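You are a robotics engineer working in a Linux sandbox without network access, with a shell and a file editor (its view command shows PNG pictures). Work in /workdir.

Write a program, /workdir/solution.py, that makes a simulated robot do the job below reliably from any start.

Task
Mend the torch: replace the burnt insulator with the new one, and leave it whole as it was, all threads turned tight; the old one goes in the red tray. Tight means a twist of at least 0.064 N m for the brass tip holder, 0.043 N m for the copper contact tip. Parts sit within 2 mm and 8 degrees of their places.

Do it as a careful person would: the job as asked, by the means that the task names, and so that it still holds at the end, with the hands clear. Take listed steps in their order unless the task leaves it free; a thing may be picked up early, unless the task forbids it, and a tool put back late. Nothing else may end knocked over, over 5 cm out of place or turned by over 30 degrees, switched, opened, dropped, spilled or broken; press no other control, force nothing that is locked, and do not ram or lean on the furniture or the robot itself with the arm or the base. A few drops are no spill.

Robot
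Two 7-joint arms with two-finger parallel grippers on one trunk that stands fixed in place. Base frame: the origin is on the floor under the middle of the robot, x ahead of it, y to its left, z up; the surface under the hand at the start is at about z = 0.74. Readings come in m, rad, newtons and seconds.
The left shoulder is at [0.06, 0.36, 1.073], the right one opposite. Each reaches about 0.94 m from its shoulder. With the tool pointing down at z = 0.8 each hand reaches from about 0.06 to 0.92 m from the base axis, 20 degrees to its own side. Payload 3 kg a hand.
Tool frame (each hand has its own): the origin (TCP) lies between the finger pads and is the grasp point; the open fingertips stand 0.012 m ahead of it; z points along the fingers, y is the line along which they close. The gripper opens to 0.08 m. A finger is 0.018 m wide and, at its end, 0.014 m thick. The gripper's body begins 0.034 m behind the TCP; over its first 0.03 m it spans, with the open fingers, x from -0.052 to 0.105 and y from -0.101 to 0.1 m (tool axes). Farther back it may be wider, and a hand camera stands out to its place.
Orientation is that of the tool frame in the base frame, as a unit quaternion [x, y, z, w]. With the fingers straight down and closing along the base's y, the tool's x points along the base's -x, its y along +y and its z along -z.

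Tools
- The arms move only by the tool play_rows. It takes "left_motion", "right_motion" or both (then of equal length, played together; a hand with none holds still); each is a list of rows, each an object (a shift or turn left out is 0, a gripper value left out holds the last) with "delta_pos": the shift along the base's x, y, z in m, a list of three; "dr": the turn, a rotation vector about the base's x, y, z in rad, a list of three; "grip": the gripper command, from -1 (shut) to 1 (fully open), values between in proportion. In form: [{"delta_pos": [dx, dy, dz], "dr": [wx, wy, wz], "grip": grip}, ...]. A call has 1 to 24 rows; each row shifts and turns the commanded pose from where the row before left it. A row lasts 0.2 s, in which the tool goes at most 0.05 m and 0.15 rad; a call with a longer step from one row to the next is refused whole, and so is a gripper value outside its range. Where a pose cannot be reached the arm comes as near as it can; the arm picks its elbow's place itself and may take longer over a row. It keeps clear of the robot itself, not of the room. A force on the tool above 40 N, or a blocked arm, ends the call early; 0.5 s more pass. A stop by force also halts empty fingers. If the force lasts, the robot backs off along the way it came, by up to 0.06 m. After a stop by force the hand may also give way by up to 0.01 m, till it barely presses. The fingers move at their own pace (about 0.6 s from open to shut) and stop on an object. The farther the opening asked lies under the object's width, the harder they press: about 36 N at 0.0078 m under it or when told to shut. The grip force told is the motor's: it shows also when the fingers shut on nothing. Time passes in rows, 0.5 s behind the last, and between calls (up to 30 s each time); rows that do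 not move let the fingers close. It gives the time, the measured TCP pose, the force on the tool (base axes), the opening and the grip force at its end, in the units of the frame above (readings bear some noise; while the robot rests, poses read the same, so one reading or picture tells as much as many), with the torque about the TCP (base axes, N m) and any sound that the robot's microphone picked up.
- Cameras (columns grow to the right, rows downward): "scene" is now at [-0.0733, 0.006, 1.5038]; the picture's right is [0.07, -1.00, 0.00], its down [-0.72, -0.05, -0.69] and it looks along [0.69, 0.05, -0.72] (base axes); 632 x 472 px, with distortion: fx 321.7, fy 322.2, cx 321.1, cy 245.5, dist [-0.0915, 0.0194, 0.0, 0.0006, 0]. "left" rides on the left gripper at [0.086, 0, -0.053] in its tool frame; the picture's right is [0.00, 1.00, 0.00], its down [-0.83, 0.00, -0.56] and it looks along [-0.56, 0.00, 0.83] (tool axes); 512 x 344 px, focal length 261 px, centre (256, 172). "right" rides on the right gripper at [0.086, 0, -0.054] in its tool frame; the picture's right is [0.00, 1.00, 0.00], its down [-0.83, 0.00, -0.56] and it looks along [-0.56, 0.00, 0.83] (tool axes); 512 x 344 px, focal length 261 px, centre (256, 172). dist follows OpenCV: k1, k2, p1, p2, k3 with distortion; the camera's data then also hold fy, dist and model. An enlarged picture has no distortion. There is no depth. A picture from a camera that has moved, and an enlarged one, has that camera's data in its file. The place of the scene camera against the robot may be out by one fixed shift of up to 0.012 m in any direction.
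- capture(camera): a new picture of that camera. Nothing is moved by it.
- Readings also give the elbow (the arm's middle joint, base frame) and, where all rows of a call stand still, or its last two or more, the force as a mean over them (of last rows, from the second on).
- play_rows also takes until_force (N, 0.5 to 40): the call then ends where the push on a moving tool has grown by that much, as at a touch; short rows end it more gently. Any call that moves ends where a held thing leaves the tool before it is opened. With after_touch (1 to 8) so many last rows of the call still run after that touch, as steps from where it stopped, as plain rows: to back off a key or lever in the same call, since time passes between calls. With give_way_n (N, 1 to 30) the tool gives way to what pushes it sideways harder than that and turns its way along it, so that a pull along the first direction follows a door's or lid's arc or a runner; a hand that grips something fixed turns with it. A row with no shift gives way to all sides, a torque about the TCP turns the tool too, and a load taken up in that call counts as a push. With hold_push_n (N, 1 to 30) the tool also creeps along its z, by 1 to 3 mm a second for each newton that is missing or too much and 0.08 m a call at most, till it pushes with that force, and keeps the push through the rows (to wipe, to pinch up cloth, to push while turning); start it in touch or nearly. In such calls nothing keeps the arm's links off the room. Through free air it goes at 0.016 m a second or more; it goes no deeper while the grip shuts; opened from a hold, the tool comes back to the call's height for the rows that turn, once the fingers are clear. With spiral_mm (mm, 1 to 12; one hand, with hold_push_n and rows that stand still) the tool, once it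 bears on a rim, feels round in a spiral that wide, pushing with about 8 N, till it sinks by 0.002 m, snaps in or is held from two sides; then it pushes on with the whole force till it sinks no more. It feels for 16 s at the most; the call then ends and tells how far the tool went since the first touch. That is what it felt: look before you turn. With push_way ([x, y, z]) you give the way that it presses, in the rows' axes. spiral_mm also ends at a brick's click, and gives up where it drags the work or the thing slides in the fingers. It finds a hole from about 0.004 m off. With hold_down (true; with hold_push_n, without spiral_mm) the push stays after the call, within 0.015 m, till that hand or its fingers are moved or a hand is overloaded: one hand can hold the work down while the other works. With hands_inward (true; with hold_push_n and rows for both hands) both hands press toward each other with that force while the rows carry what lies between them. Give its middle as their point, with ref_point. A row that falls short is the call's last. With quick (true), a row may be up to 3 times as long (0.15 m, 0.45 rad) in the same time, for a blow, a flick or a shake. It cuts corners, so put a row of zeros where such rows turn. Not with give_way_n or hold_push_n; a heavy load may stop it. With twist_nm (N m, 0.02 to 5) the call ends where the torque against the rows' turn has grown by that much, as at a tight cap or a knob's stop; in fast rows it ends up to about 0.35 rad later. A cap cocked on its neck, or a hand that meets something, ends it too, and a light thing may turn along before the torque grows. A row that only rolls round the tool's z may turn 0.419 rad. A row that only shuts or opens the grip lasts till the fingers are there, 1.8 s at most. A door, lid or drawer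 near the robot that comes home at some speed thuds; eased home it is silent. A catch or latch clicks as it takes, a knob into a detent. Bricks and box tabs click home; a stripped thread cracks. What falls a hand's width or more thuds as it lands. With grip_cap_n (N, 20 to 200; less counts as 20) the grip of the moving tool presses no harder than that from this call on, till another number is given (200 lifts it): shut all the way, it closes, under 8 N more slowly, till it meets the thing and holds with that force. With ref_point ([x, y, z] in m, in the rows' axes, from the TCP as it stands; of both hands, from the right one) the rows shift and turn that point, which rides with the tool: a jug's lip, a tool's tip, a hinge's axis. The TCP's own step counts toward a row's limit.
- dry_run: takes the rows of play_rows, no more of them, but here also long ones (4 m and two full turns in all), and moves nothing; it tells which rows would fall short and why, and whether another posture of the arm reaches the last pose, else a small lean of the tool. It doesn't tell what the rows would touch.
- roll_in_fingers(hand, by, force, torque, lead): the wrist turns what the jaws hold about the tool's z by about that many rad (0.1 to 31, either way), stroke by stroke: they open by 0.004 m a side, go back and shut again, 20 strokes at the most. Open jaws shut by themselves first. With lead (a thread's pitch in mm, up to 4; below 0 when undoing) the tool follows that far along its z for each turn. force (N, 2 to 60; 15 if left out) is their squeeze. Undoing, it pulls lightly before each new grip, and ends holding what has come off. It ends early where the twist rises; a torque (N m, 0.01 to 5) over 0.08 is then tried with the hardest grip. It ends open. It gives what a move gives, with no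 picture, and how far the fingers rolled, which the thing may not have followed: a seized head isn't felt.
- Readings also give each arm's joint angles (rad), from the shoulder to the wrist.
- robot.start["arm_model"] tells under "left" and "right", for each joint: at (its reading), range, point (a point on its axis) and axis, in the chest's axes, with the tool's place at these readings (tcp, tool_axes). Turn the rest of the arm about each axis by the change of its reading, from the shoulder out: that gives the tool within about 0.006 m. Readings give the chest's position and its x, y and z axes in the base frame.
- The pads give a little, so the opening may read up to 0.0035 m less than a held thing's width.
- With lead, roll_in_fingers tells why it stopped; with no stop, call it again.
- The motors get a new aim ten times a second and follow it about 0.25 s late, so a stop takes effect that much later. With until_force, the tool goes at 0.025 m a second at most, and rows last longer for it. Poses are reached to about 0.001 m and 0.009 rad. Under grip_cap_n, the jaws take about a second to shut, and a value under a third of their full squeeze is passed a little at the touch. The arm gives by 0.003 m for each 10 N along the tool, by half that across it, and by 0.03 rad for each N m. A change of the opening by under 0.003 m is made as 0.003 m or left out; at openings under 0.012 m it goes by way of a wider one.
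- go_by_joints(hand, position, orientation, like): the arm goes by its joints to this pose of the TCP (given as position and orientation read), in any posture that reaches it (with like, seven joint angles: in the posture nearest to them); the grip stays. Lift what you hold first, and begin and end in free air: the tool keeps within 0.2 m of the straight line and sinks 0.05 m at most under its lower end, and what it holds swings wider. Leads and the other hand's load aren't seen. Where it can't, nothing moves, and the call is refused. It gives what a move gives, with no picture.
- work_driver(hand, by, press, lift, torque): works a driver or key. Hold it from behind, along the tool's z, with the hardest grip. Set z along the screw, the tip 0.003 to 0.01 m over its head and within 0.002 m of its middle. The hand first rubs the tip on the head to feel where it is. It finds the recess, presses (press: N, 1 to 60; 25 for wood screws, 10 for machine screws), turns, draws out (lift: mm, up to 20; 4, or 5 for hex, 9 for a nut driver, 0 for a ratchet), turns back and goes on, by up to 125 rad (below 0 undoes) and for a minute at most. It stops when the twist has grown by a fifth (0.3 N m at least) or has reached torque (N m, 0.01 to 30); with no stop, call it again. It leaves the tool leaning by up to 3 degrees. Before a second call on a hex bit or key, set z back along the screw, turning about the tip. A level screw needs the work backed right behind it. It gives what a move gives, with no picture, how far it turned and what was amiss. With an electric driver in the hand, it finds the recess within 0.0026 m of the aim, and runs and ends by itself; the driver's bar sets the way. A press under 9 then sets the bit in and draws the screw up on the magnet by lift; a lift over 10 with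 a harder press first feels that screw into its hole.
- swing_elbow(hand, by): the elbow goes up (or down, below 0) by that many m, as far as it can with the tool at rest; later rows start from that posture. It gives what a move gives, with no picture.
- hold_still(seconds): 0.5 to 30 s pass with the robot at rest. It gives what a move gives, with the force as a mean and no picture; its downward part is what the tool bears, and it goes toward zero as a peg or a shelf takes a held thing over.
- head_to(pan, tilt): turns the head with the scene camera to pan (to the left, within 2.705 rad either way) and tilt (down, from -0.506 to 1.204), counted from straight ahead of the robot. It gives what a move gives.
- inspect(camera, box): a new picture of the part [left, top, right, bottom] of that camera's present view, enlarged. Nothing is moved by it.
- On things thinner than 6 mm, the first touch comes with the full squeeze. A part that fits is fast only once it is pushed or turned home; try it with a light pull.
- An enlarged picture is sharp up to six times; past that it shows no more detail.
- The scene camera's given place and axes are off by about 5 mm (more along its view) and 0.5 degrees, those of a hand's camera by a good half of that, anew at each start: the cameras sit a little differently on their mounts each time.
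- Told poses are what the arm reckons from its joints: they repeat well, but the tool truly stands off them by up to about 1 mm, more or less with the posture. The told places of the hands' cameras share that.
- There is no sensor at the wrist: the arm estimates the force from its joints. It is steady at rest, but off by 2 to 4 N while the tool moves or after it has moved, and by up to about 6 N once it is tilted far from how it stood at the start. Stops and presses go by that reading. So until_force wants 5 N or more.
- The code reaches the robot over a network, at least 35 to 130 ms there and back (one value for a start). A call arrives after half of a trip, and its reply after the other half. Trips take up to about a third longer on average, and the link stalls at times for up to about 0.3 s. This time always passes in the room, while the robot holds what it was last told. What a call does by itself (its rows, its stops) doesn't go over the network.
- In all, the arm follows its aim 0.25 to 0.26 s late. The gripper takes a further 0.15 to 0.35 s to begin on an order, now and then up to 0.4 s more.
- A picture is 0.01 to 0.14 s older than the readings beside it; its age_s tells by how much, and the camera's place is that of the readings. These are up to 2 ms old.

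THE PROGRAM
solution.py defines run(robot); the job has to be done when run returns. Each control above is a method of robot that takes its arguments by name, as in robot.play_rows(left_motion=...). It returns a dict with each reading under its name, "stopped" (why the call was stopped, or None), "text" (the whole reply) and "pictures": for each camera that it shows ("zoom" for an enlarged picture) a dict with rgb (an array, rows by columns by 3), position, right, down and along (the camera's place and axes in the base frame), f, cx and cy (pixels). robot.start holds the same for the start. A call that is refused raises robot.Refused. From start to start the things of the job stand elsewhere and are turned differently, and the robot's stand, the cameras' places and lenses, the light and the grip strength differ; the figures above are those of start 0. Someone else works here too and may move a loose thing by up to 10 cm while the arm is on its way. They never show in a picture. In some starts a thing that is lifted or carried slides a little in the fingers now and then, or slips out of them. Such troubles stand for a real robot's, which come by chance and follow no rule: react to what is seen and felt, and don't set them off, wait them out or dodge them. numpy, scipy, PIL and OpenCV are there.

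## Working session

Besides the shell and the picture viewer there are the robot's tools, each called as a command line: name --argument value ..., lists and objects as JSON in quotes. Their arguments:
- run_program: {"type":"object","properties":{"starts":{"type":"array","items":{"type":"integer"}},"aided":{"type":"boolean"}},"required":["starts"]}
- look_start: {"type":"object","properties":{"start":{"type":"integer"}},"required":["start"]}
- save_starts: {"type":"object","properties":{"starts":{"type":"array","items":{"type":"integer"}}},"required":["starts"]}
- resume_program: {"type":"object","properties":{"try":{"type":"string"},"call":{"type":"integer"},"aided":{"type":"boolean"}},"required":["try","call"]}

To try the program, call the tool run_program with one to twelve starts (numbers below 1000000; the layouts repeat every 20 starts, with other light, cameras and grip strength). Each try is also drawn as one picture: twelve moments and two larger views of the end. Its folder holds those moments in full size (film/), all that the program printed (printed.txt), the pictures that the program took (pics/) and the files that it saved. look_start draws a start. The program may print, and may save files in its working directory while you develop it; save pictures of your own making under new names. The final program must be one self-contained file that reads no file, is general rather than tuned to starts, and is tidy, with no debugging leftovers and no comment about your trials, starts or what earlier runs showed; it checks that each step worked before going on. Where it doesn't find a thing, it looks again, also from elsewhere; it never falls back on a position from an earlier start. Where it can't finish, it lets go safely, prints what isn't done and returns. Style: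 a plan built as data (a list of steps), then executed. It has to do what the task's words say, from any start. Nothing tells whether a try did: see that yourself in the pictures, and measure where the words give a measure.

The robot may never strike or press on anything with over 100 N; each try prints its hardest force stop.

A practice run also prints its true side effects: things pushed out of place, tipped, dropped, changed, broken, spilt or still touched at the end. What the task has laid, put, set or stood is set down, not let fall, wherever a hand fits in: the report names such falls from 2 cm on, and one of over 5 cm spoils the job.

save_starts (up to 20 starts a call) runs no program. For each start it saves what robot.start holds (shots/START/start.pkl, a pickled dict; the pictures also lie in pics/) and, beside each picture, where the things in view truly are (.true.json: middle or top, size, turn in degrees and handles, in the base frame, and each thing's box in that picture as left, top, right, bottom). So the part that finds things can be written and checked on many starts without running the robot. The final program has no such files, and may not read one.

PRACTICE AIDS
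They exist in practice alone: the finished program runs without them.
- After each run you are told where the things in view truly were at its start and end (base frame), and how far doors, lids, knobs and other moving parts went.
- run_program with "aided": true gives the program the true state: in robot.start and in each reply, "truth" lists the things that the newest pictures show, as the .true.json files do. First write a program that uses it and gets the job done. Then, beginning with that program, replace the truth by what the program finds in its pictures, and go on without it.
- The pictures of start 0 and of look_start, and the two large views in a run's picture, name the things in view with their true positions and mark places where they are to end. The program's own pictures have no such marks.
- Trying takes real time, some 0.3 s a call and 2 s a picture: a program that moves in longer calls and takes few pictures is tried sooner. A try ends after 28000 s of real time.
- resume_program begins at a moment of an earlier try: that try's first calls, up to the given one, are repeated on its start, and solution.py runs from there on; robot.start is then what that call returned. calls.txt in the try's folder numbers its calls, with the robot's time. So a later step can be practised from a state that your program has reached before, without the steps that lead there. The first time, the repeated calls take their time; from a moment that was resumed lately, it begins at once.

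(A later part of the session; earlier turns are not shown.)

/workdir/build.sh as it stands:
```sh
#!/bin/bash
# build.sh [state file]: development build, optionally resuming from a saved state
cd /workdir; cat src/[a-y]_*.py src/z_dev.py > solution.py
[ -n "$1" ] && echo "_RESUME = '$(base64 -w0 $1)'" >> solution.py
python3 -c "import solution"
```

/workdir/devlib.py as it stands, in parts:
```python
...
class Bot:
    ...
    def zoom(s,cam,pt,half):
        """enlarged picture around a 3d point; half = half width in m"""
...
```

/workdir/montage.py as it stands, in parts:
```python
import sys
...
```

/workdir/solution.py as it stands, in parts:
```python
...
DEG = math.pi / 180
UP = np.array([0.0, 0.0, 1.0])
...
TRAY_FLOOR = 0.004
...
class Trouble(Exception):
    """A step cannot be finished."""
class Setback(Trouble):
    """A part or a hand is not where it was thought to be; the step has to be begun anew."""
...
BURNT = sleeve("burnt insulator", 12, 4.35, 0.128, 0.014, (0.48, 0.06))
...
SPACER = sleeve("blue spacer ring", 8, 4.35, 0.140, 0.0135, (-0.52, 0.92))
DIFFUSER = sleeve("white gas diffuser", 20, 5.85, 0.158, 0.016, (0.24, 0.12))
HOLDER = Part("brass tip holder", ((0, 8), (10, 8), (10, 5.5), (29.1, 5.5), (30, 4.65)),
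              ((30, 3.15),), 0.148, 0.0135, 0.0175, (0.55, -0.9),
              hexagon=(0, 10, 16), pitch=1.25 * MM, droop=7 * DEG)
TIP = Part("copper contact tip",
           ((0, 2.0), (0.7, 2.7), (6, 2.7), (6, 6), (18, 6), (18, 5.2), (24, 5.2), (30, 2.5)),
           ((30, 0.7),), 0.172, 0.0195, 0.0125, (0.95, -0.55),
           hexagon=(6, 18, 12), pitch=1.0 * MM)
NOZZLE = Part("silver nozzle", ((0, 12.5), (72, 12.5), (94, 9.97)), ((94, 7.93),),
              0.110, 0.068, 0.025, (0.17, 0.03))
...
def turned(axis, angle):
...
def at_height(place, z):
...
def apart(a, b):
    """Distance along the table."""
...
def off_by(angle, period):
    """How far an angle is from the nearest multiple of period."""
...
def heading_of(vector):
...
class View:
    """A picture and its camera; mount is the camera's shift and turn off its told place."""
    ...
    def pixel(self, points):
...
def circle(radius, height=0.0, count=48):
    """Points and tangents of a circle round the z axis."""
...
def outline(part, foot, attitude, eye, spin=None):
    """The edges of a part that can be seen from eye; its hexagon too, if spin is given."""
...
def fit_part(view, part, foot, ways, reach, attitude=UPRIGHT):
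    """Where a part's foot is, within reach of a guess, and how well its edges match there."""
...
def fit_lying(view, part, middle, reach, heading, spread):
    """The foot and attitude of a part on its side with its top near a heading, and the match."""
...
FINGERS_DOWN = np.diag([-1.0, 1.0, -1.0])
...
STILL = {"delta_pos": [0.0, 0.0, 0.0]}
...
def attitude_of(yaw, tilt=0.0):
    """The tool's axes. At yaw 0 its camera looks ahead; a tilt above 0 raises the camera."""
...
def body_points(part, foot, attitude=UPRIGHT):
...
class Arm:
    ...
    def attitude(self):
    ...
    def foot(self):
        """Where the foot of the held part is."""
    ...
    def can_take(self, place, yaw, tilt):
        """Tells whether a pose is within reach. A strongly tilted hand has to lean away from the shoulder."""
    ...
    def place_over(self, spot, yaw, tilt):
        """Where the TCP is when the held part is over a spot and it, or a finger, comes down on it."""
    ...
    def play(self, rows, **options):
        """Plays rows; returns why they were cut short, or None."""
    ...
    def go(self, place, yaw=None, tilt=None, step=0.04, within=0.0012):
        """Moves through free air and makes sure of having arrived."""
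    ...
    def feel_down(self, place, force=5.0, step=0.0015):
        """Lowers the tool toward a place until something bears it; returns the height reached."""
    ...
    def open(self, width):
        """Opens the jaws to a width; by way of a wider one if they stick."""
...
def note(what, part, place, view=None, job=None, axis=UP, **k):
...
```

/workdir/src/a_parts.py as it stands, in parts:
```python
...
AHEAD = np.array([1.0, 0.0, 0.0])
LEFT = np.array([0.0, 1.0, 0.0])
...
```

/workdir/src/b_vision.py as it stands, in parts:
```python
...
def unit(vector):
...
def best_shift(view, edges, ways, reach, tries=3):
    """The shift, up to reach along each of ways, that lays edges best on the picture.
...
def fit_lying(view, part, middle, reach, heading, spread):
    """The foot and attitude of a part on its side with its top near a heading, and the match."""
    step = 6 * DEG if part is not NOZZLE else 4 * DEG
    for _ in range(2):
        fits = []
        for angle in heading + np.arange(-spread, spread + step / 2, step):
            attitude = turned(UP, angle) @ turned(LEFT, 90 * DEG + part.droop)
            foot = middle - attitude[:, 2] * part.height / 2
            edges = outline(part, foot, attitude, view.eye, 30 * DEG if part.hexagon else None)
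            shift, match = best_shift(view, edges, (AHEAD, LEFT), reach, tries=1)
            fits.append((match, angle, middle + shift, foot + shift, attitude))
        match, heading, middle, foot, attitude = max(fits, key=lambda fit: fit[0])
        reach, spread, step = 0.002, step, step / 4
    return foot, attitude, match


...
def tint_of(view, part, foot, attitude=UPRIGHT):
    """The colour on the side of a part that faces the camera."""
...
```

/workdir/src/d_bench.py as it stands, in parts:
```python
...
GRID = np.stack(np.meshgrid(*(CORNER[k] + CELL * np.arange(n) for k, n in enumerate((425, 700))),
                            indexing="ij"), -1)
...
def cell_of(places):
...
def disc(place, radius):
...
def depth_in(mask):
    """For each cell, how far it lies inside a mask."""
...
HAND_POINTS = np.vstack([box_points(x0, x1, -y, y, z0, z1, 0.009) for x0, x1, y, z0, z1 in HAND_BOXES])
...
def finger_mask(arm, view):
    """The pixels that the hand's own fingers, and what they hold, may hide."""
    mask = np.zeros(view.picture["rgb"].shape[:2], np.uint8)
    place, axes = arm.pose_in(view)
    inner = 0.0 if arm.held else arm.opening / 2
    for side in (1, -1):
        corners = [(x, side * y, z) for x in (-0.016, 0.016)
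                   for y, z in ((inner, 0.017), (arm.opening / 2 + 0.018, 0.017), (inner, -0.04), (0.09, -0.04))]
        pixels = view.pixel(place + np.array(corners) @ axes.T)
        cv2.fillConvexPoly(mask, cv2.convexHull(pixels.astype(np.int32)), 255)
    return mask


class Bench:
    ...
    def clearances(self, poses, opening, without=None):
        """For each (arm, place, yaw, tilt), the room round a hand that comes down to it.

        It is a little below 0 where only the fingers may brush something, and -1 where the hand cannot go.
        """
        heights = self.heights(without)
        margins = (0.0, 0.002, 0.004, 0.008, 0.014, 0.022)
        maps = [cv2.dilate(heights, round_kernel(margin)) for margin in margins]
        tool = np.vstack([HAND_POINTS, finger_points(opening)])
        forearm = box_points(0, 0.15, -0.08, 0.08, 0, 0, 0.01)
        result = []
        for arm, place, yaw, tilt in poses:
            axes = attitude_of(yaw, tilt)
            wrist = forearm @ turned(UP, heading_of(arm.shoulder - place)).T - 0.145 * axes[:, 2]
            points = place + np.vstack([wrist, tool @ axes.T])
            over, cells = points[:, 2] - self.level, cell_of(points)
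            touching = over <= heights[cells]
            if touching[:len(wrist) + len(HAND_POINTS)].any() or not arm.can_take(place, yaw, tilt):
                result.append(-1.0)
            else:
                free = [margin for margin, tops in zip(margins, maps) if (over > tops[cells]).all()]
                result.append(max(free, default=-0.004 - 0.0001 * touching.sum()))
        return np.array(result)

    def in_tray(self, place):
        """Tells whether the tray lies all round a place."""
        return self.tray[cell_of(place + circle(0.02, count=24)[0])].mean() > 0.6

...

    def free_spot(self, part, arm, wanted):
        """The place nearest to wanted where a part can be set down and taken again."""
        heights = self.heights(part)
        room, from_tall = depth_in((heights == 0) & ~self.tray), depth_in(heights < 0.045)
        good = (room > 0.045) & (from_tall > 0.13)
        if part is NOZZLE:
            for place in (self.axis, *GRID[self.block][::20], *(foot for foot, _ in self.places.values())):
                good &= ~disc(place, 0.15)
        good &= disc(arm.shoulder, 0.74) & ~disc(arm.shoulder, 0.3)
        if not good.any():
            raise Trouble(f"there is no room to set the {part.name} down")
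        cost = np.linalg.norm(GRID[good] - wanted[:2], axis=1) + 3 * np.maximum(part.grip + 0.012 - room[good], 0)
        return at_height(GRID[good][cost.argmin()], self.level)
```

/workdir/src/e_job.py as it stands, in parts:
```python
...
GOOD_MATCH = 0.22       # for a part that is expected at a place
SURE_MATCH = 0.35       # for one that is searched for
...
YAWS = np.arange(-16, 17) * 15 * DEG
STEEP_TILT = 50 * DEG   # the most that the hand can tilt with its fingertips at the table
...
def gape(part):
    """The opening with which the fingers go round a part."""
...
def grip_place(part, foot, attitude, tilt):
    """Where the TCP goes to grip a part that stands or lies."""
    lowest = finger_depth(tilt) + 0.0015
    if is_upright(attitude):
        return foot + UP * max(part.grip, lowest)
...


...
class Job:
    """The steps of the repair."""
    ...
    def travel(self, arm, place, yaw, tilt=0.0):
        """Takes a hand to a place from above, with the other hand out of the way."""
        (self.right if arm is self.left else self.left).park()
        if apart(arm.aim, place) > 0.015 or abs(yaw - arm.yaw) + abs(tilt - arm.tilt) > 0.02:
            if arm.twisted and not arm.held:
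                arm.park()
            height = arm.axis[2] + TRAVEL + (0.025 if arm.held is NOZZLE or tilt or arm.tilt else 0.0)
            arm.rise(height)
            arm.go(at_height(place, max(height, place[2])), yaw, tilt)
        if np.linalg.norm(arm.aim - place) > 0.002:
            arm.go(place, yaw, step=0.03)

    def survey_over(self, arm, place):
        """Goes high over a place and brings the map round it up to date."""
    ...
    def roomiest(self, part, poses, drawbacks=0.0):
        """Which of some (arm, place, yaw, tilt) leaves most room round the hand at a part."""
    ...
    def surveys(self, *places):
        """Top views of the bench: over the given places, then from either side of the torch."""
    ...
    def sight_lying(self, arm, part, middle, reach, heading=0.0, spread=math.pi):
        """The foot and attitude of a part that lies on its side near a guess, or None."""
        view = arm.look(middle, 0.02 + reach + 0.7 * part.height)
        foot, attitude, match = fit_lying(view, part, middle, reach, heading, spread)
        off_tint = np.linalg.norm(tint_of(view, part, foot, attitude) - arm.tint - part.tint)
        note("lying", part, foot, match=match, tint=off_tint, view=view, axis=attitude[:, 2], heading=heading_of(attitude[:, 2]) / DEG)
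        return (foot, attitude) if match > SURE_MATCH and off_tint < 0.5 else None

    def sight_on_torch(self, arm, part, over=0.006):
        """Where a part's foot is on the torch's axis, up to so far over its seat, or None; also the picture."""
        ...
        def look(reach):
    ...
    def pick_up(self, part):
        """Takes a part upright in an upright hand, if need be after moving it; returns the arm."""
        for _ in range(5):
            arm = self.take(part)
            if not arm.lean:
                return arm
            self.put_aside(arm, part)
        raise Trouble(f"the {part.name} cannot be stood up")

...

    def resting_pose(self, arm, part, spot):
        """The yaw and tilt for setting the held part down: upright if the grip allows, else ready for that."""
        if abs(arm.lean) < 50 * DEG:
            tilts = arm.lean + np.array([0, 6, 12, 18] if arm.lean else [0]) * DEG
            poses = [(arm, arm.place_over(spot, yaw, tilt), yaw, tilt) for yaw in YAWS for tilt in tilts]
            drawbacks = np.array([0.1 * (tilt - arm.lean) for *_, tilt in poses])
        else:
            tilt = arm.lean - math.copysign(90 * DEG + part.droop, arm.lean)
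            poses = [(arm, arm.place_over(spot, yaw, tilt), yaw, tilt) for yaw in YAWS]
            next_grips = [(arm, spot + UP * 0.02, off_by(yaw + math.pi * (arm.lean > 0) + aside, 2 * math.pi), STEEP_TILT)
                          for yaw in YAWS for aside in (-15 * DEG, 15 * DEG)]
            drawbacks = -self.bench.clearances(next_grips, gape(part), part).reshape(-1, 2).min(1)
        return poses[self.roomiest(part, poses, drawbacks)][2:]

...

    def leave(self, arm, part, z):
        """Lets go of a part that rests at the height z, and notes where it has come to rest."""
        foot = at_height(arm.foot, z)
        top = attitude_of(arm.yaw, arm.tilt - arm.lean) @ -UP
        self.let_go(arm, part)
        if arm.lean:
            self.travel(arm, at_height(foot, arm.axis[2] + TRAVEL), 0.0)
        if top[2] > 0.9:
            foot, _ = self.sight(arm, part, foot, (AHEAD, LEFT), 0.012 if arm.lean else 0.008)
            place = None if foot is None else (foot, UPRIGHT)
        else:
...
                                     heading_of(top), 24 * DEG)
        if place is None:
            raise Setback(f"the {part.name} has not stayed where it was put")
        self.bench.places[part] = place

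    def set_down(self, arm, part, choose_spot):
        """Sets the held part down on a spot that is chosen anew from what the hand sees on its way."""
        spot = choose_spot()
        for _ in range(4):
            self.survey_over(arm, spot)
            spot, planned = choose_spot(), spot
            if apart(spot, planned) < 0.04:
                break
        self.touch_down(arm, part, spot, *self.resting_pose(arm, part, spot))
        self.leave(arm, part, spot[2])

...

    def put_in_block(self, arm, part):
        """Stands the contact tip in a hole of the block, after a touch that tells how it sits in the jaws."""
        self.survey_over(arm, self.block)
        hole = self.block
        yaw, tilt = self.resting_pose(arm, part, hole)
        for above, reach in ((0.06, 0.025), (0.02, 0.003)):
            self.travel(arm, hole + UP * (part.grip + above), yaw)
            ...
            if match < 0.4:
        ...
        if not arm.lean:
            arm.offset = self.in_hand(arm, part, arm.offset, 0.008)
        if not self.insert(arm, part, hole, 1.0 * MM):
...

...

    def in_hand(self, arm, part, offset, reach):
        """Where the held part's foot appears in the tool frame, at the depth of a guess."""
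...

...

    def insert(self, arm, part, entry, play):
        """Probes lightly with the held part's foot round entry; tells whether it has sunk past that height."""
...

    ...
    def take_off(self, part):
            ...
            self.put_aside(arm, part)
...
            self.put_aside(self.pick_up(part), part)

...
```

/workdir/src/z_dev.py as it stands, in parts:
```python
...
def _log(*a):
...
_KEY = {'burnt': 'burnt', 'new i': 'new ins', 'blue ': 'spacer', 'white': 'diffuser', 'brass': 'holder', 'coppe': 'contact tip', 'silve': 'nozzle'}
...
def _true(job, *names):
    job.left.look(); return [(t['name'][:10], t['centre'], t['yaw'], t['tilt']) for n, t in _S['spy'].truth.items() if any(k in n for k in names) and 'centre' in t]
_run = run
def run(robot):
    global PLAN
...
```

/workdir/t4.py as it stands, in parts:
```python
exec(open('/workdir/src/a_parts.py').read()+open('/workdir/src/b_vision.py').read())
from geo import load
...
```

```bash
cd /workdir && cat > sub.py <<'E'
def sub(path, *pairs):
    path='/workdir/src/'+path
    s=open(path).read()
    for a,b in pairs:
        assert s.count(a)==1,(path,a,s.count(a))
        s=s.replace(a,b)
    open(path,'w').write(s)
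E
python3 - <<'E'
from sub import sub
sub('e_job.py',
('''    return at_height(foot + attitude[:, 2] * (part.grip - 0.002), foot[2] - part.radius + lowest)''',
'''    floor = foot[2] + attitude[2, 2] * part.height / 2 - part.radius
    return at_height(foot + attitude[:, 2] * (part.grip - 0.002), floor + lowest)'''),
('''            place = self.sight_lying(arm, part, foot + UP * part.radius + top * part.height / 2, 0.02,
                                     heading_of(top), 24 * DEG)''',
'''            middle = at_height(foot + top * part.height / 2, z + part.radius)
            place = self.sight_lying(arm, part, middle, 0.02, heading_of(top), 24 * DEG)'''),
("apart(arm.aim, place) > 0.015 or","apart(arm.aim, place) > 0.025 or"),
('''        elif part not in self.bench.places:
            self.put_aside''','''        else:
            self.put_aside'''),
)
sub('d_bench.py',
('''    inner = 0.0 if arm.held else arm.opening / 2
    for side in (1, -1):
        corners = [(x, side * y, z) for x in (-0.016, 0.016)
                   for y, z in ((inner, 0.017), (arm.opening / 2 + 0.018, 0.017), (inner, -0.04), (0.09, -0.04))]
        pixels = view.pixel(place + np.array(corners) @ axes.T)
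        cv2.fillConvexPoly(mask, cv2.convexHull(pixels.astype(np.int32)), 255)
    return mask''','''    inner = 0.0 if arm.held else arm.opening / 2
    section = ((inner, 0.017), (arm.opening / 2 + 0.018, 0.017), (inner, -0.04), (0.09, -0.04))
    bodies = [np.array([(x, side * y, z) for x in (-0.016, 0.016) for y, z in section]) for side in (1, -1)]
    if arm.held:
        bodies.append(body_points(arm.held, arm.offset, attitude_of(0.0, arm.lean).T))
    for body in bodies:
        cv2.fillConvexPoly(mask, cv2.convexHull(view.pixel(place + body @ axes.T).astype(np.int32)), 255)
    return cv2.dilate(mask, np.ones((15, 15), np.uint8)) if arm.held else mask'''))
sub('z_dev.py',
('''_run = run
''','''def _dropper(parts, seed=0):
    """dev only: drops each of these parts once instead of putting it aside"""
    todo = list(parts); plain = Job.put_aside
    def put_aside(job, arm, part):
        if part not in todo: return plain(job, arm, part)
        todo.remove(part)
        rng = np.random.default_rng(seed + int(arm.axis[1] * 1e5) % 1000 + len(todo))
        spot = arm.axis + [-0.15, (0.33 if part is NOZZLE else 0.12) if arm is job.left else 0.05, 0] + rng.uniform(-0.02, 0.02, 3)
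        if part.either_way_up or part is HOLDER:
            yaw, tilt, h = rng.uniform(-100, -60) * DEG * arm.sign, 80 * DEG, 0.26
        else:
            yaw, tilt, h = rng.uniform(-200, 40) * DEG, 22 * DEG, 0.25
        job.travel(arm, at_height(spot, arm.axis[2] + 0.33), yaw)
        arm.go(at_height(spot, arm.axis[2] + h), yaw, tilt)
        arm.play([{'grip': 0.2}] + [STILL] * 6); arm.held = None
        arm.go(at_height(spot, arm.axis[2] + 0.3), 0.0, 0.0)
        _log('DROPPED', _true(job, _KEY[part.name[:5]]))
        raise Setback('dropped on purpose')
    Job.put_aside = put_aside
_run = run
'''))
E
./build.sh && cat >> solution.py <<'E'
_dropper([NOZZLE, TIP, DIFFUSER, HOLDER, SPACER, BURNT])
PLAN = PLAN[:9]
E
```

```text
(no output)
```

run_program --starts '[14,15,19]' --aided true

```text
start 14: the program ran to its end; ended at 340 s after 232 calls; force stops 0; side effects: none; picture: runs/031_start14/film.png
truly, at the start (base frame, m): new insulator middle [0.608, 0.154, 0.746], turned 102.0 degrees; silver nozzle middle [0.65, 0.07, 0.897], turned -90.0 degrees; mig scrap top [0.583, -0.066, 0.744], turned -166.0 degrees; red tray middle [0.583, -0.066, 0.752], turned -166.0 degrees
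truly, at the end (base frame, m): new insulator middle [0.608, 0.154, 0.746], turned 102.0 degrees; white gas diffuser middle [0.65, 0.07, 0.908], turned -90.0 degrees; copper contact tip middle [0.65, 0.07, 0.927], turned -90.0 degrees; silver nozzle middle [0.5, 0.46, 0.787], turned 151.0 degrees; mig scrap top [0.583, -0.066, 0.744], turned -166.0 degrees
Trying again: dropped on purpose.
Stopped: the silver nozzle cannot be stood up. Not done: pull off the nozzle; unscrew the contact tip; lift off the diffuser; unscrew the tip holder; lift off the spacer; put the burnt insulator in the tray
calls 232 time 340.3 real 269

start 15: the program ran to its end; ended at 434 s after 283 calls; force stops 0; side effects: none; picture: runs/031_start15/film.png
truly, at the start (base frame, m): new insulator middle [0.414, 0.125, 0.746], turned 38.0 degrees; copper contact tip middle [0.55, 0.02, 0.927], turned -90.0 degrees; silver nozzle middle [0.55, 0.02, 0.897], turned -90.0 degrees; mig scrap top [0.629, -0.187, 0.744], turned -97.0 degrees; red tray middle [0.629, -0.187, 0.752], turned -97.0 degrees
truly, at the end (base frame, m): new insulator middle [0.414, 0.125, 0.746], turned 38.0 degrees; blue spacer ring middle [0.55, 0.02, 0.884], turned -90.0 degrees; white gas diffuser middle [0.55, 0.02, 0.908], turned -91.0 degrees; brass tip holder middle [0.55, 0.02, 0.903], turned -90.0 degrees; copper contact tip middle [0.528, 0.236, 0.746], turned -61.0 degrees; silver nozzle middle [0.399, 0.409, 0.787], turned 166.0 degrees; burnt insulator middle [0.55, 0.02, 0.874], turned -90.0 degrees; mig scrap top [0.629, -0.187, 0.744], turned -97.0 degrees; grooved blue roller middle [0.525, 0.47, 0.746], turned -90.0 degrees; plain black roller middle [0.525,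 0.4, 0.746], turned -90.0 degrees; long plain rib middle [0.602, -0.49, 0.77], turned -90.0 degrees
Trying again: dropped on purpose.
Trying again: dropped on purpose.
Stopped: the copper contact tip is not to be found. Not done: unscrew the contact tip; lift off the diffuser; unscrew the tip holder; lift off the spacer; put the burnt insulator in the tray
calls 283 time 433.7 real 351

start 19: the program ran to its end; ended at 445 s after 299 calls; force stops 0; side effects: mig nozzle is still touched; picture: runs/031_start19/film.png
truly, at the start (base frame, m): new insulator middle [0.562, -0.035, 0.746], turned -152.0 degrees; silver nozzle middle [0.65, -0.03, 0.897], turned -90.0 degrees; mig scrap top [0.634, -0.159, 0.744], turned -75.0 degrees
truly, at the end (base frame, m): new insulator middle [0.562, -0.035, 0.746], turned -152.0 degrees; blue spacer ring middle [0.65, -0.03, 0.884], turned -90.0 degrees; white gas diffuser middle [0.65, -0.03, 0.908], turned -91.0 degrees; brass tip holder middle [0.65, -0.03, 0.903], turned -90.0 degrees; copper contact tip middle [0.65, -0.03, 0.927], turned -90.0 degrees; silver nozzle middle [0.329, 0.48, 1.096], turned 163.0 degrees; burnt insulator middle [0.65, -0.03, 0.874], turned -90.0 degrees; mig scrap top [0.634, -0.159, 0.744], turned -75.0 degrees
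Trying again: dropped on purpose.
Trying again: the silver nozzle has left the left hand.
Trying again: something is in the way under the silver nozzle.
Trying again: something is in the way under the silver nozzle.
Trying again: something is in the way under the silver nozzle.
Trying again: something is in the way under the silver nozzle.
Trying again: something is in the way under the silver nozzle.
Trying again: something is in the way under the silver nozzle.
Stopped: too many setbacks. Not done: pull off the nozzle; unscrew the contact tip; lift off the diffuser; unscrew the tip holder; lift off the spacer; put the burnt insulator in the tray
While withdrawing: something is in the way under the silver nozzle.
calls 299 time 444.9 real 355
```

```bash
cd /workdir && for s in 14 15 19; do echo "--- $s"; sed -n '/DROPPED/,$p' runs/031_start$s/log.txt | cut -c1-175 | grep -v "pull tip" | head -$([ $s = 14 ] && echo 22 || echo 42); done
```

```text
--- 14
DROPPED [('silver noz', [0.488, 0.37, 0.753], 154.0, 90)]
[86] SLIP why=dropped on purpose
[91] sight nozzle @[465.1 339.2 740.4] err=[-22.9 -30.8 34.4] tilt=90 yaw=154.0 match=0.02 tint=0.05 moved=[ -5.65 -39.29 0. ]
[92] lying nozzle @[507.3 412.3 752.9] err=[-1.3 0. -0.1] tilt=90 yaw=154.0 match=0.39 tint=0.23 heading=-116.0
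[94] room nozzle @[478.4 352.9 753.9] room=22.0 pose=[64. 0.]
[98] lying nozzle @[508. 412. 752.9] err=[-0.6 -0.2 -0.1] tilt=90 yaw=154.0 match=0.51 tint=0.23 heading=-116.0
[108] room nozzle @[509.2 465.3 753.8] room=22.0 pose=[-150. 0.]
[120] lying nozzle @[450.9 430.8 752.9] err=[-1. 0.6 -0.1] tilt=90 yaw=-60.0 match=0.42 tint=0.2 heading=29.0
[122] room nozzle @[508.7 462.8 753.9] room=22.0 pose=[29. 0.]
[126] lying nozzle @[451.4 429.6 752.9] err=[-0.9 0.1 -0.1] tilt=90 yaw=-60.0 match=0.5 tint=0.2 heading=30.0
[137] room nozzle @[511.3 460. 753.4] room=22.0 pose=[0. 0.]
[147] lying nozzle @[445. 465.6 752.9] err=[-1. 0.6 -0.1] tilt=90 yaw=-90.0 match=0.42 tint=0.2 heading=-0.0
[149] room nozzle @[511. 465.6 753.9] room=22.0 pose=[-0. 0.]
[153] lying nozzle @[445.3 465.3 752.9] err=[-0.7 0.3 -0.1] tilt=90 yaw=-90.0 match=0.46 tint=0.18 heading=-0.0
[163] room nozzle @[510.5 460. 753.5] room=22.0 pose=[0. 0.]
[173] lying nozzle @[444. 466.9 752.9] err=[-1. 0.1 -0.1] tilt=90 yaw=-91.0 match=0.42 tint=0.21 heading=-1.0
[175] room nozzle @[510. 465.8 753.9] room=22.0 pose=[-1. 0.]
[179] lying nozzle @[444.2 467. 752.9] err=[-0.8 0.1 -0.1] tilt=90 yaw=-91.0 match=0.46 tint=0.18 heading=-1.0
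[189] room nozzle @[510.9 460. 754.4] room=22.0 pose=[0. 0.]
[199] lying nozzle @[444.6 462.7 752.9] err=[-0.4 -0.1 -0.1] tilt=90 yaw=-90.0 match=0.42 tint=0.21 heading=-1.0
[201] room nozzle @[510.6 461.6 756.5] room=0.0 pose=[-1. 50.]
[205] lying nozzle @[444.7 461.7 752.9] err=[-0.3 -0.3 -0.1] tilt=90 yaw=-90.0 match=0.38 tint=0.15 heading=-0.0
--- 15
DROPPED [('silver noz', [0.42, 0.319, 0.753], -137.0, 90)]
[83] SLIP why=dropped on purpose
[88] sight nozzle @[401.1 348.8 740.8] err=[-18.9 29.8 34.8] tilt=90 yaw=-137.0 match=0.07 tint=0.02 moved=[-0.3 22.83 0. ]
[89] lying nozzle @[387.6 353.3 753.3] err=[-0.4 -0.1 0.3] tilt=90 yaw=-137.0 match=0.39 tint=0.19 heading=-47.0
[91] room nozzle @[432.6 305. 754.3] room=22.0 pose=[-47. 0.]
[95] lying nozzle @[387.8 353.8 753.3] err=[-0.2 0.4 0.3] tilt=90 yaw=-137.0 match=0.49 tint=0.19 heading=-47.0
[106] room nozzle @[410.6 410. 755. ] room=22.0 pose=[0. 0.]
[116] lying nozzle @[345.1 411.8 753.3] err=[ 0.1 -0.2 0.3] tilt=90 yaw=-90.0 match=0.45 tint=0.21 heading=-0.0
[118] room nozzle @[411.1 411.8 756.9] room=0.0 pose=[-0. 50.]
[122] lying nozzle @[345.1 412.4 753.3] err=[0.1 0.4 0.3] tilt=90 yaw=-90.0 match=0.41 tint=0.17 heading=-0.0
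[132] room nozzle @[400. 413.4 806.8] room=22.0 pose=[-90. -40.]
[145] sight nozzle @[399.3 408.8 740.8] err=[-0.7 -0.2 0.8] tilt=0 yaw=166.0 match=0.51 tint=0.09 moved=[-0.5 -1.32 0. ]
[147] room nozzle @[399.3 408.8 808.8] room=22.0 pose=[0. 0.]
[151] sight nozzle @[398.8 409.1 740.8] err=[-1.2 0.1 0.8] tilt=0 yaw=166.0 match=0.48 tint=0.07 moved=[-0.48 0.28 0. ]
[156] sight nozzle @[399.1 409.4 740.8] err=[-0.9 0.4 0.8] tilt=0 yaw=166.0 match=0.5 tint=0.03 moved=[0.27 0.31 0. ]
[161] sight nozzle @[399.2 409.1 740.8] err=[-0.8 0.1 0.8] tilt=0 yaw=166.0 match=0.37 tint=0.02 moved=[ 0.37 -0.28 0. ]
[166] room nozzle @[399.6 409.5 808.6] room=22.0 pose=[0. 0.]
[174] sight nozzle @[399. 410.1 740.8] err=[-0. 1.1 0.8] tilt=0 yaw=166.0 match=0.5 tint=0.03 moved=[-1.22 -0.78 0. ]
== [174] t=251.5 unscrew the contact tip
[179] sight tip @[549.6 20.7 913.4] err=[-0.4 0.7 1.4] tilt=0 yaw=-90.0 match=0.38 tint=0.09 moved=[ 0. 0. -2.45]
   [248] heard: thud
DROPPED [('copper con', [0.528, 0.236, 0.746], -61.0, 90)]
[250] SLIP why=dropped on purpose
[255] sight tip @[408.9 123.6 740.8] err=[-119.1 -112.4 9.8] tilt=90 yaw=-61.0 match=0.21 tint=1.62 moved=[-6.26 1.03 0. ]
[256] lying tip @[430.1 104.5 746.8] err=[-106.7 -119.4 0.8] tilt=90 yaw=-61.0 match=0.17 tint=1.09 heading=126.0
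[258] sight tip @[516.2 230.7 740.8] err=[-11.8 -5.3 9.8] tilt=90 yaw=-61.0 match=0.15 tint=1.06 moved=[-10.21 -4.99 0. ]
[259] lying tip @[541. 243. 746.8] err=[-0.2 -0.1 0.8] tilt=90 yaw=-61.0 match=0.16 tint=0.12 heading=-151.5
[261] sight tip @[639.4 13.8 740.8] err=[ 111.4 -222.2 9.8] tilt=90 yaw=-61.0 match=0.16 tint=0.85 moved=[10.54 20.24 0. ]
[262] lying tip @[608.2 19.4 746.8] err=[ 94.4 -221.3 0.8] tilt=90 yaw=-61.0 match=0.16 tint=0.83 heading=-18.0
[266] sight tip @[410.1 127.2 740.8] err=[-117.9 -108.8 9.8] tilt=90 yaw=-61.0 match=0.2 tint=1.63 moved=[-5.93 -8.8 0. ]
[267] lying tip @[429. 103.7 746.8] err=[-107.2 -119.7 0.8] tilt=90 yaw=-61.0 match=0.17 tint=1.1 heading=123.0
[269] sight tip @[588.9 396.8 740.8] err=[ 60.9 160.8 9.8] tilt=90 yaw=-61.0 match=0.19 tint=0.89 moved=[-12.62 -21.36 0. ]
[270] lying tip @[597.1 410.3 746.8] err=[ 73.4 188.6 0.8] tilt=90 yaw=-61.0 match=0.13 tint=1.13 heading=73.5
[277] sight tip @[519.7 328.2 740.8] err=[-8.3 92.2 9.8] tilt=90 yaw=-61.0 match=0.23 tint=0.7 moved=[-11.44 -13.61 0. ]
[278] lying tip @[528.4 340.7 746.8] err=[ 5. 119. 0.8] tilt=90 yaw=-61.0 match=0.14 tint=1.1 heading=72.0
[280] sight tip @[587.8 327.4 740.8] err=[59.8 91.4 9.8] tilt=90 yaw=-61.0 match=0.2 tint=0.68 moved=[-10.73 -14.81 0. ]
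[281] lying tip @[597.8 339.9 746.8] err=[ 74.9 118.1 0.8] tilt=90 yaw=-61.0 match=0.13 tint=1.11 heading=70.5
--- 19
DROPPED [('silver noz', [0.493, 0.287, 0.753], 158.0, 90)]
[83] SLIP why=dropped on purpose
[88] sight nozzle @[468.6 255.7 741. ] err=[-24.4 -31.3 35. ] tilt=90 yaw=158.0 match=0.05 tint=0.13 moved=[-12.69 -33.73 0. ]
[89] lying nozzle @[511.2 330.2 753.5] err=[ 0.6 -0.4 0.5] tilt=90 yaw=158.0 match=0.41 tint=0.25 heading=-112.0
[91] room nozzle @[486.5 269. 754.5] room=22.0 pose=[-112. 0.]
[96] lying nozzle @[511.3 329.8 753.5] err=[ 0.7 -0.8 0.5] tilt=90 yaw=158.0 match=0.47 tint=0.26 heading=-112.0
[105] room nozzle @[510.6 360. 754.7] room=22.0 pose=[0. 0.]
[115] lying nozzle @[443.8 366.9 753.5] err=[0.8 0.1 0.5] tilt=90 yaw=-91.0 match=0.47 tint=0.26 heading=-1.0
[117] room nozzle @[509.8 365.7 757.1] room=0.0 pose=[-1. 50.]
[121] lying nozzle @[443.7 366.8 753.5] err=[ 0.6 -0.1 0.5] tilt=90 yaw=-91.0 match=0.46 tint=0.23 heading=-1.0
[131] room nozzle @[500. 363.4 807. ] room=22.0 pose=[-90. -40.]
[143] sight nozzle @[500.6 359. 741. ] err=[0.6 0. 1. ] tilt=0 yaw=143.0 match=0.52 tint=0.07 moved=[ 0.63 -1.82 0. ]
[145] room nozzle @[500.6 359. 809. ] room=22.0 pose=[0. 0.]
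[149] sight nozzle @[500.4 359.3 741. ] err=[0.4 0.3 1. ] tilt=0 yaw=143.0 match=0.49 tint=0.06 moved=[-0.2 0.22 0. ]
[152] sight nozzle @[500.2 358.9 741. ] err=[ 0.2 -0.1 1. ] tilt=0 yaw=143.0 match=0.52 tint=0.01 moved=[-0.18 -0.37 0. ]
[157] sight nozzle @[499.8 358.7 741. ] err=[-0.2 -0.3 1. ] tilt=0 yaw=143.0 match=0.38 tint=0.02 moved=[-0.61 -0.21 0. ]
[162] room nozzle @[499.5 359.6 809. ] room=22.0 pose=[0. 0.]
   [163] STOP stopped in row 8 (left hand): the held thing left the tool; the commanded pose is now the measured one
[164] SLIP why=the silver nozzle has left the left hand
[170] sight nozzle @[417.6 369. 741. ] err=[11.6 -9. 35. ] tilt=90 yaw=79.0 match=0.23 tint=0.15 moved=[ 9.7 -6.36 0. ]
[171] lying nozzle @[452.4 369.5 753.5] err=[0.3 0.4 0.5] tilt=90 yaw=79.0 match=0.39 tint=0.25 heading=169.0
[173] room nozzle @[387.6 382. 754.5] room=8.0 pose=[-11. 0.]
[177] lying nozzle @[451.7 369. 753.5] err=[-0.4 -0. 0.5] tilt=90 yaw=79.0 match=0.49 tint=0.19 heading=169.0
[188] room nozzle @[509.1 365.3 754.2] room=22.0 pose=[-150. 0.]
[201] lying nozzle @[446.9 341. 753.5] err=[ 1. -0.2 0.5] tilt=90 yaw=-61.0 match=0.47 tint=0.25 heading=29.0
[203] room nozzle @[504.6 373. 757.1] room=8.0 pose=[29. 50.]
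[207] lying nozzle @[446.8 341.2 753.5] err=[ 0.9 -0. 0.5] tilt=90 yaw=-61.0 match=0.43 tint=0.23 heading=29.0
[218] room nozzle @[500. 364.3 806.7] room=22.0 pose=[-90. -40.]
[230] sight nozzle @[500.7 359.7 741. ] err=[ 0.7 -0.3 1. ] tilt=0 yaw=157.0 match=0.53 tint=0.05 moved=[0.06 0.4 0. ]
[232] room nozzle @[500.7 359.7 809. ] room=22.0 pose=[0. 0.]
[236] sight nozzle @[500.6 359.6 741. ] err=[ 0.6 -0.4 1. ] tilt=0 yaw=157.0 match=0.48 tint=0.07 moved=[-0.1 -0.14 0. ]
[239] sight nozzle @[500.5 359.6 741. ] err=[ 0.5 -0.4 1. ] tilt=0 yaw=157.0 match=0.51 tint=0.02 moved=[-0.11 0.05 0. ]
[244] sight nozzle @[500.6 359.4 741. ] err=[ 0.6 -0.6 1. ] tilt=0 yaw=157.0 match=0.38 tint=0.04 moved=[ 0.02 -0.22 0. ]
[249] room nozzle @[499.8 359.6 809.1] room=22.0 pose=[0. 0.]
[254] SLIP why=something is in the way under the silver nozzle
[256] room nozzle @[499.8 359.6 809.1] room=22.0 pose=[0. 0.]
[261] SLIP why=something is in the way under the silver nozzle
[263] room nozzle @[499.8 359.6 809.1] room=22.0 pose=[0. 0.]
[269] SLIP why=something is in the way under the silver nozzle
[271] room nozzle @[499.8 359.6 809.1] room=22.0 pose=[0. 0.]
[276] SLIP why=something is in the way under the silver nozzle
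[278] room nozzle @[499.8 359.6 809.1] room=22.0 pose=[0. 0.]
```

```bash
cd /workdir && ls runs/031_start15/pics/*zoom.png | tail -16 | head -6; python3 montage.py pics/m.png 2 1.0 $(ls runs/031_start15/pics/*zoom.png | tail -12 | head -2); grep -h "in hand" runs/025*/log.txt runs/022*/log.txt | awk '{for(i=1;i<=NF;i++) if($i ~ /^match=/) printf "%s:%s ", substr($4,1,3), substr($i,7)}'
```

```text
runs/031_start15/pics/205_zoom.png
runs/031_start15/pics/211_zoom.png
runs/031_start15/pics/293_zoom.png
runs/031_start15/pics/294_zoom.png
runs/031_start15/pics/297_zoom.png
runs/031_start15/pics/298_zoom.png
tip:0.37 ins:0.53 rin:0.57 hol:0.63 dif:0.33 tip:0.41 noz:0.48 tip:0.36 ins:0.46 rin:0.57 hol:0.53 dif:0.39 tip:0.36 noz:0.42 tip:0.36 ins:0.54 rin:0.5 hol:0.67 dif:0.42 tip:0.36 noz:0.48 tip:0.35 ins:0.5 rin:0.48 hol:0.54 dif:0.35 tip:0.41 noz:0.4 tip:0.33 tip:0.35 ins:0.5 rin:0.51 hol:0.61 dif:0.46 tip:0.44 noz:0.47 tip:0.34 tip:0.35 ins:0.51 rin:0.56 hol:0.64 dif:0.32 tip:0.39 noz:0.39 tip:0.32 ins:0.45 rin:0.51 hol:0.56 dif:0.41 tip:0.43 noz:0.35 
```

View /workdir/pics/m.png

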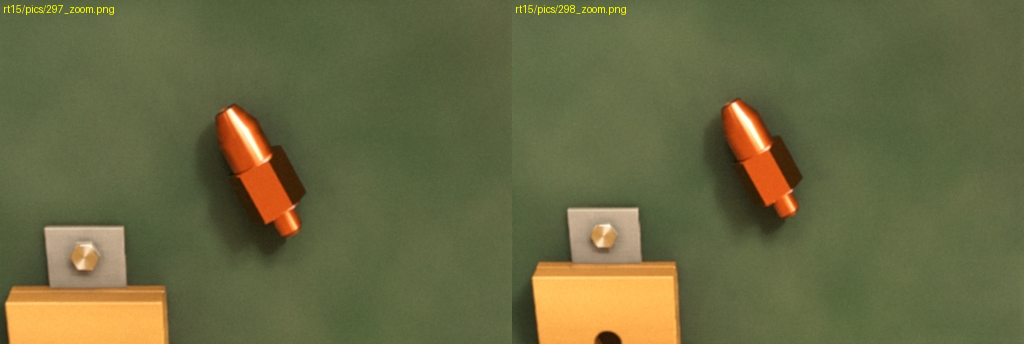

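```bash
cd /workdir && cat geo.py | head -20; cat > t_lying.py <<'E'
import sys, time, json, numpy as np, cv2
from PIL import Image
import solution as S
from solution import *
def load(p):
    d=json.load(open(p[:-4]+'.json')); d['rgb']=np.array(Image.open(p).convert('RGB')); return d
def overlay(view, part, foot, att, spin, out):
    pts,_=outline(part, foot, att, view.eye, spin)
    im=cv2.resize(view.picture['rgb'],None,fx=2,fy=2)
    for u,v in view.pixel(pts): cv2.circle(im,(int(u*2+0.5),int(v*2+0.5)),1,(0,255,255),-1)
    Image.fromarray(im).save(out)
if __name__=='__main__':
    v=View(load('runs/031_start15/pics/298_zoom.png'))
    t=time.time(); foot,att,m=fit_lying(v,TIP,np.array([0.528,0.236,0.7468]),0.022,0,np.pi); print(foot,att[:,2],m,time.time()-t)
    overlay(v,TIP,foot,att,30*DEG,'pics/m.png')
E
python3 t_lying.py
```

```text
import json, numpy as np
from PIL import Image
np.set_printoptions(precision=4, suppress=True, linewidth=160)
def load(path):
    c=json.load(open(path.replace('.png','.json')))
    for k in ('position','right','down','along'): c[k]=np.array(c[k])
    c['rgb']=np.array(Image.open(path).convert('RGB'))
    return c
def ray(c,u,v):
    d=c['along']+c['right']*(u-c['cx'])/c['f']+c['down']*(v-c['cy'])/c.get('fy',c['f'])
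    return d/np.linalg.norm(d)
def onz(c,u,v,z):
    d=ray(c,u,v); return c['position']+d*(z-c['position'][2])/d[2]
def tri(obs):
    A=np.zeros((3,3)); b=np.zeros(3)
    for c,u,v in obs:
        d=ray(c,u,v); M=np.eye(3)-np.outer(d,d); A+=M; b+=M@c['position']
    return np.linalg.solve(A,b)
[0.54 0.24 0.75] [-0.88 -0.48  0.  ] 0.16297223295539728 4.320827484130859
```

View /workdir/pics/m.png

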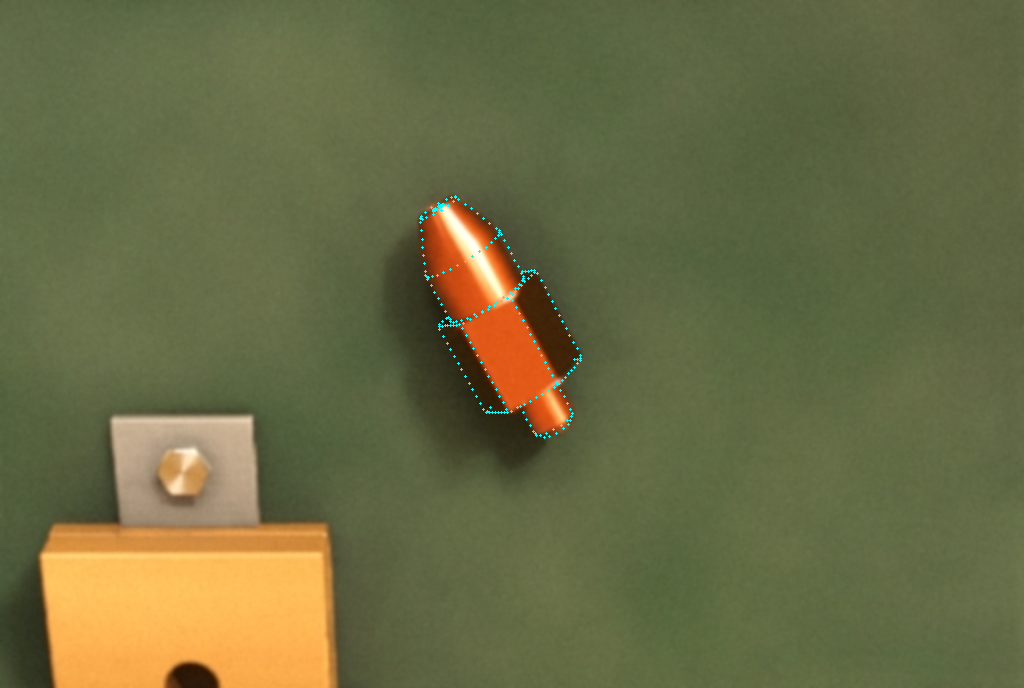

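```bash
cd /workdir && python3 - <<'E'
from sub import sub
sub('b_vision.py',
('''            edges = outline(part, foot, attitude, view.eye, 30 * DEG if part.hexagon else None)
            shift, match = best_shift(view, edges, (AHEAD, LEFT), reach, tries=1)''',
'''            points, tangents = outline(part, foot, attitude, view.eye, 30 * DEG if part.hexagon else None)
            broadside = abs(tangents @ unit(middle - view.eye)) < 0.7
            shift, match = best_shift(view, (points[broadside], tangents[broadside]), (AHEAD, LEFT), reach, tries=1)'''))
E
./build.sh; cat > t2.py <<'E'
from t_lying import *
import glob
fs=sorted(glob.glob('runs/031_start15/pics/*zoom.png'))[-14:]
for f in fs[1::2]:
    v=View(load(f)); c=v.eye+v.axes[:,2]*0; 
    ray=v.axes@np.r_[(v.size/2-v.centre)/v.focal,1]; mid=v.eye+ray*(0.7468-v.eye[2])/ray[2]
    foot,att,m=fit_lying(v,TIP,mid,0.022,0,np.pi); print(f[-12:],foot*1e3,round(m,2), tint_of(v,TIP,foot,att))
E
python3 t2.py
```

```text
294_zoom.png [440.55 113.11 746.8 ] 0.2 [-0.07 -0.45]
298_zoom.png [541.75 238.04 746.8 ] 0.3 [ 0.85 -1.04]
301_zoom.png [645.14   7.01 746.8 ] 0.21 [ 0.26 -0.36]
306_zoom.png [440.98 114.12 746.8 ] 0.18 [-0.07 -0.42]
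310_zoom.png [595.38 386.23 746.8 ] 0.12 [-0.04 -0.22]
318_zoom.png [531.94 306.35 746.8 ] 0.15 [ 0.14 -1.68]
322_zoom.png [605.98 308.97 746.8 ] 0.13 [ 0.21 -1.73]
```

```bash
cd /workdir && python3 - <<'E'
from sub import sub
s=open('src/e_job.py').read()
def between(a,b): return s[s.index(a):s.index(b)]
sub('e_job.py',
(between('    def resting_pose','    def leave('),
'''    def resting_pose(self, arm, part, spots):
        """The spot, yaw and tilt for setting the held part down: upright if the grip allows, else ready for that."""
        upright = abs(arm.lean) < STEEP_TILT
        if upright:
            tilts = arm.lean + np.array([0, 6, 12, 18] if arm.lean else [0]) * DEG
        else:
            tilts = [arm.lean - math.copysign(90 * DEG + part.droop, arm.lean)]
        ways = [(spot, yaw, tilt) for spot in spots[:80 if arm.lean else 1] for yaw in YAWS for tilt in tilts]
        drawbacks = np.array([0.05 * apart(spot, spots[0]) + 0.1 * (tilt - tilts[0]) for spot, _, tilt in ways])
        if not upright:
            headings = [(spot, off_by(yaw + math.pi * (arm.lean > 0), 2 * math.pi)) for spot, yaw, _ in ways]
            next_grips = [(arm, spot + UP * 0.016, heading + aside * DEG, STEEP_TILT)
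                          for spot, heading in headings for aside in (-8, 8)]
            drawbacks -= 2 * self.bench.clearances(next_grips, gape(part), part).reshape(-1, 2).min(1)
        return ways[self.roomiest(part, [(arm, arm.place_over(*way), *way[1:]) for way in ways], drawbacks)]

    def touch_down(self, arm, part, spot, yaw, tilt):
        """Lowers the held part, which may have slid down in the fingers, until the surface at a spot bears it."""
        place = arm.place_over(spot, yaw, tilt)
        slack = 0.008 + 0.4 * part.grip
        self.travel(arm, place + UP * (slack + 0.003), yaw, tilt)
        if arm.feel_down(place - UP * 0.008) > place[2] + slack:
            raise Setback(f"something is in the way under the {part.name}")

'''),
(between('    def set_down(','    def put_in_block'),
'''    def set_down(self, arm, part, choose_spots):
        """Sets the held part down on a spot that is chosen anew from what the hand sees on its way."""
        spot, yaw, tilt = self.resting_pose(arm, part, choose_spots())
        for _ in range(4):
            self.survey_over(arm, spot)
            spot, yaw, tilt = self.resting_pose(arm, part, choose_spots())
            if apart(spot, arm.aim) < 0.08:
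                break
        self.touch_down(arm, part, spot, yaw, tilt)
        self.leave(arm, part, spot[2])

    def put_on_table(self, arm, part):
        """The nozzle, which is tall, goes well out of the way."""
        ahead, aside = (-0.15, 0.39) if part is NOZZLE else (-0.12, 0.08)
        wanted = arm.axis + [ahead, aside if arm is self.left else 0.0, 0]
        self.set_down(arm, part, lambda: self.bench.free_spots(part, arm, wanted))

    def put_in_tray(self, arm, part):
        def middle_of_tray():
            depth = depth_in(self.bench.tray)
            if depth.max() < 0.02:
                list(self.surveys())
                raise Setback("the red tray is no longer where it stood")
            return [at_height(GRID[depth > depth.max() - 0.004].mean(0), arm.axis[2] + TRAY_FLOOR)]

        self.set_down(arm, part, middle_of_tray)

'''),
("yaw, tilt = self.resting_pose(arm, part, hole)","_, yaw, tilt = self.resting_pose(arm, part, [hole])"),
("abs(arm.lean) < 50 * DEG:\n            self.put_in_block","abs(arm.lean) < STEEP_TILT:\n            self.put_in_block"),
("arm.offset = self.in_hand(arm, part, arm.offset, 0.008)","arm.offset = self.in_hand(arm, part, arm.offset, AHEAD, 0.008)"),
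(between('    def in_hand','    def insert'),
'''    def in_hand(self, arm, part, offset, way, reach):
        """Where the held part's foot appears in the tool frame, within reach of a guess along one way."""
        axes = arm.attitude
        foot = arm.position + axes @ offset
        view = arm.look(foot + UP * part.height / 2, 0.012 + 0.006 + 0.7 * part.height)
        found, match = fit_part(view, part, foot, (axes @ way, axes @ LEFT), (reach, 0.0012), axes @ FINGERS_DOWN)
        note("in hand", part, found, match=match, view=view, moved=axes.T @ (found - foot))
        return axes.T @ (found - arm.position)

    def check_grip(self, arm, part):
        """Makes sure that a part has not slid in the jaws, and measures where they have centred it."""
        apparent = self.in_hand(arm, part, arm.apparent, UP, 0.003 + 0.35 * part.grip)
        if abs(apparent[2] - arm.apparent[2]) > 0.0012 + 0.015 * part.grip:
            raise Setback(f"the {part.name} has slid in the fingers")
        arm.offset[1] = apparent[1]

'''),
("0.012 + 0.006 + 0.7","0.018 + 0.7"),
("(0.025 if arm.held is NOZZLE or tilt or arm.tilt else 0.0)","(0.045 if arm.held is NOZZLE or tilt or arm.tilt else 0.0)"),
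("if match > SURE_MATCH and off_tint < 0.5 else None\n\n    def sight_on","if match > GOOD_MATCH and off_tint < 0.4 else None\n\n    def sight_on"),
)
s=open('src/d_bench.py').read()
sub('d_bench.py',
(s[s.index('    def free_spot('):],
'''    def free_spots(self, part, arm, wanted):
        """Places where an arm can set a part down and take it again, the handiest first."""
        heights = self.heights(part)
        room, from_tall = depth_in((heights == 0) & ~self.tray), depth_in(heights < 0.045)
        good = (room > 0.045) & (from_tall > 0.13) & disc(arm.shoulder, 0.74) & ~disc(arm.shoulder, 0.3)
        if part is NOZZLE and not arm.lean:
            for place in (self.axis, *GRID[self.block][::20], *(foot for foot, _ in self.places.values())):
                good &= ~disc(place, 0.15)
        cost = np.linalg.norm(GRID - wanted[:2], axis=-1) + 3 * np.maximum(part.grip + 0.012 - room, 0)
        spots = []
        while good.any() and len(spots) < (80 if arm.lean else 1):
            spots.append(at_height(GRID[good][cost[good].argmin()], arm.axis[2]))
            good &= ~disc(spots[-1], 0.025)
        if not spots:
            raise Trouble(f"there is no room to set the {part.name} down")
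        return spots
'''),
(s[s.index('        result = []\n        for arm, place'):s.index('    def in_tray')],
'''
        def room(arm, place, yaw, tilt):
            axes = attitude_of(yaw, tilt)
            wrist = forearm @ turned(UP, heading_of(arm.shoulder - place)).T - 0.145 * axes[:, 2]
            points = place + np.vstack([wrist, tool @ axes.T])
            over, cells = points[:, 2] - arm.axis[2], cell_of(points)
            touching = over <= heights[cells]
            if touching[:len(wrist) + len(HAND_POINTS)].any():
                return -1.0
            free = [margin for margin, tops in zip(margins, maps) if (over > tops[cells]).all()]
            return max(free, default=-0.004 - 0.0001 * touching.sum())

        return np.array([room(arm, *pose) if arm.can_take(*pose) else -1.0 for arm, *pose in poses])

'''))
sub('e_job.py',("for spot in spots[:80 if arm.lean else 1] for yaw","for spot in spots for yaw"))
E
./build.sh && cat >> solution.py <<'E'
_dropper([NOZZLE, TIP, DIFFUSER, HOLDER, SPACER, BURNT])
PLAN = PLAN[:9]
E
python3 - <<'E'
import time, numpy as np, solution as S
t=time.time()
for i in range(1000): S.attitude_of(0.3,0.2)
print((time.time()-t), 'ms per attitude', len(S.HAND_POINTS))
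E
```

```text
0.010416507720947266 ms per attitude 2451
```

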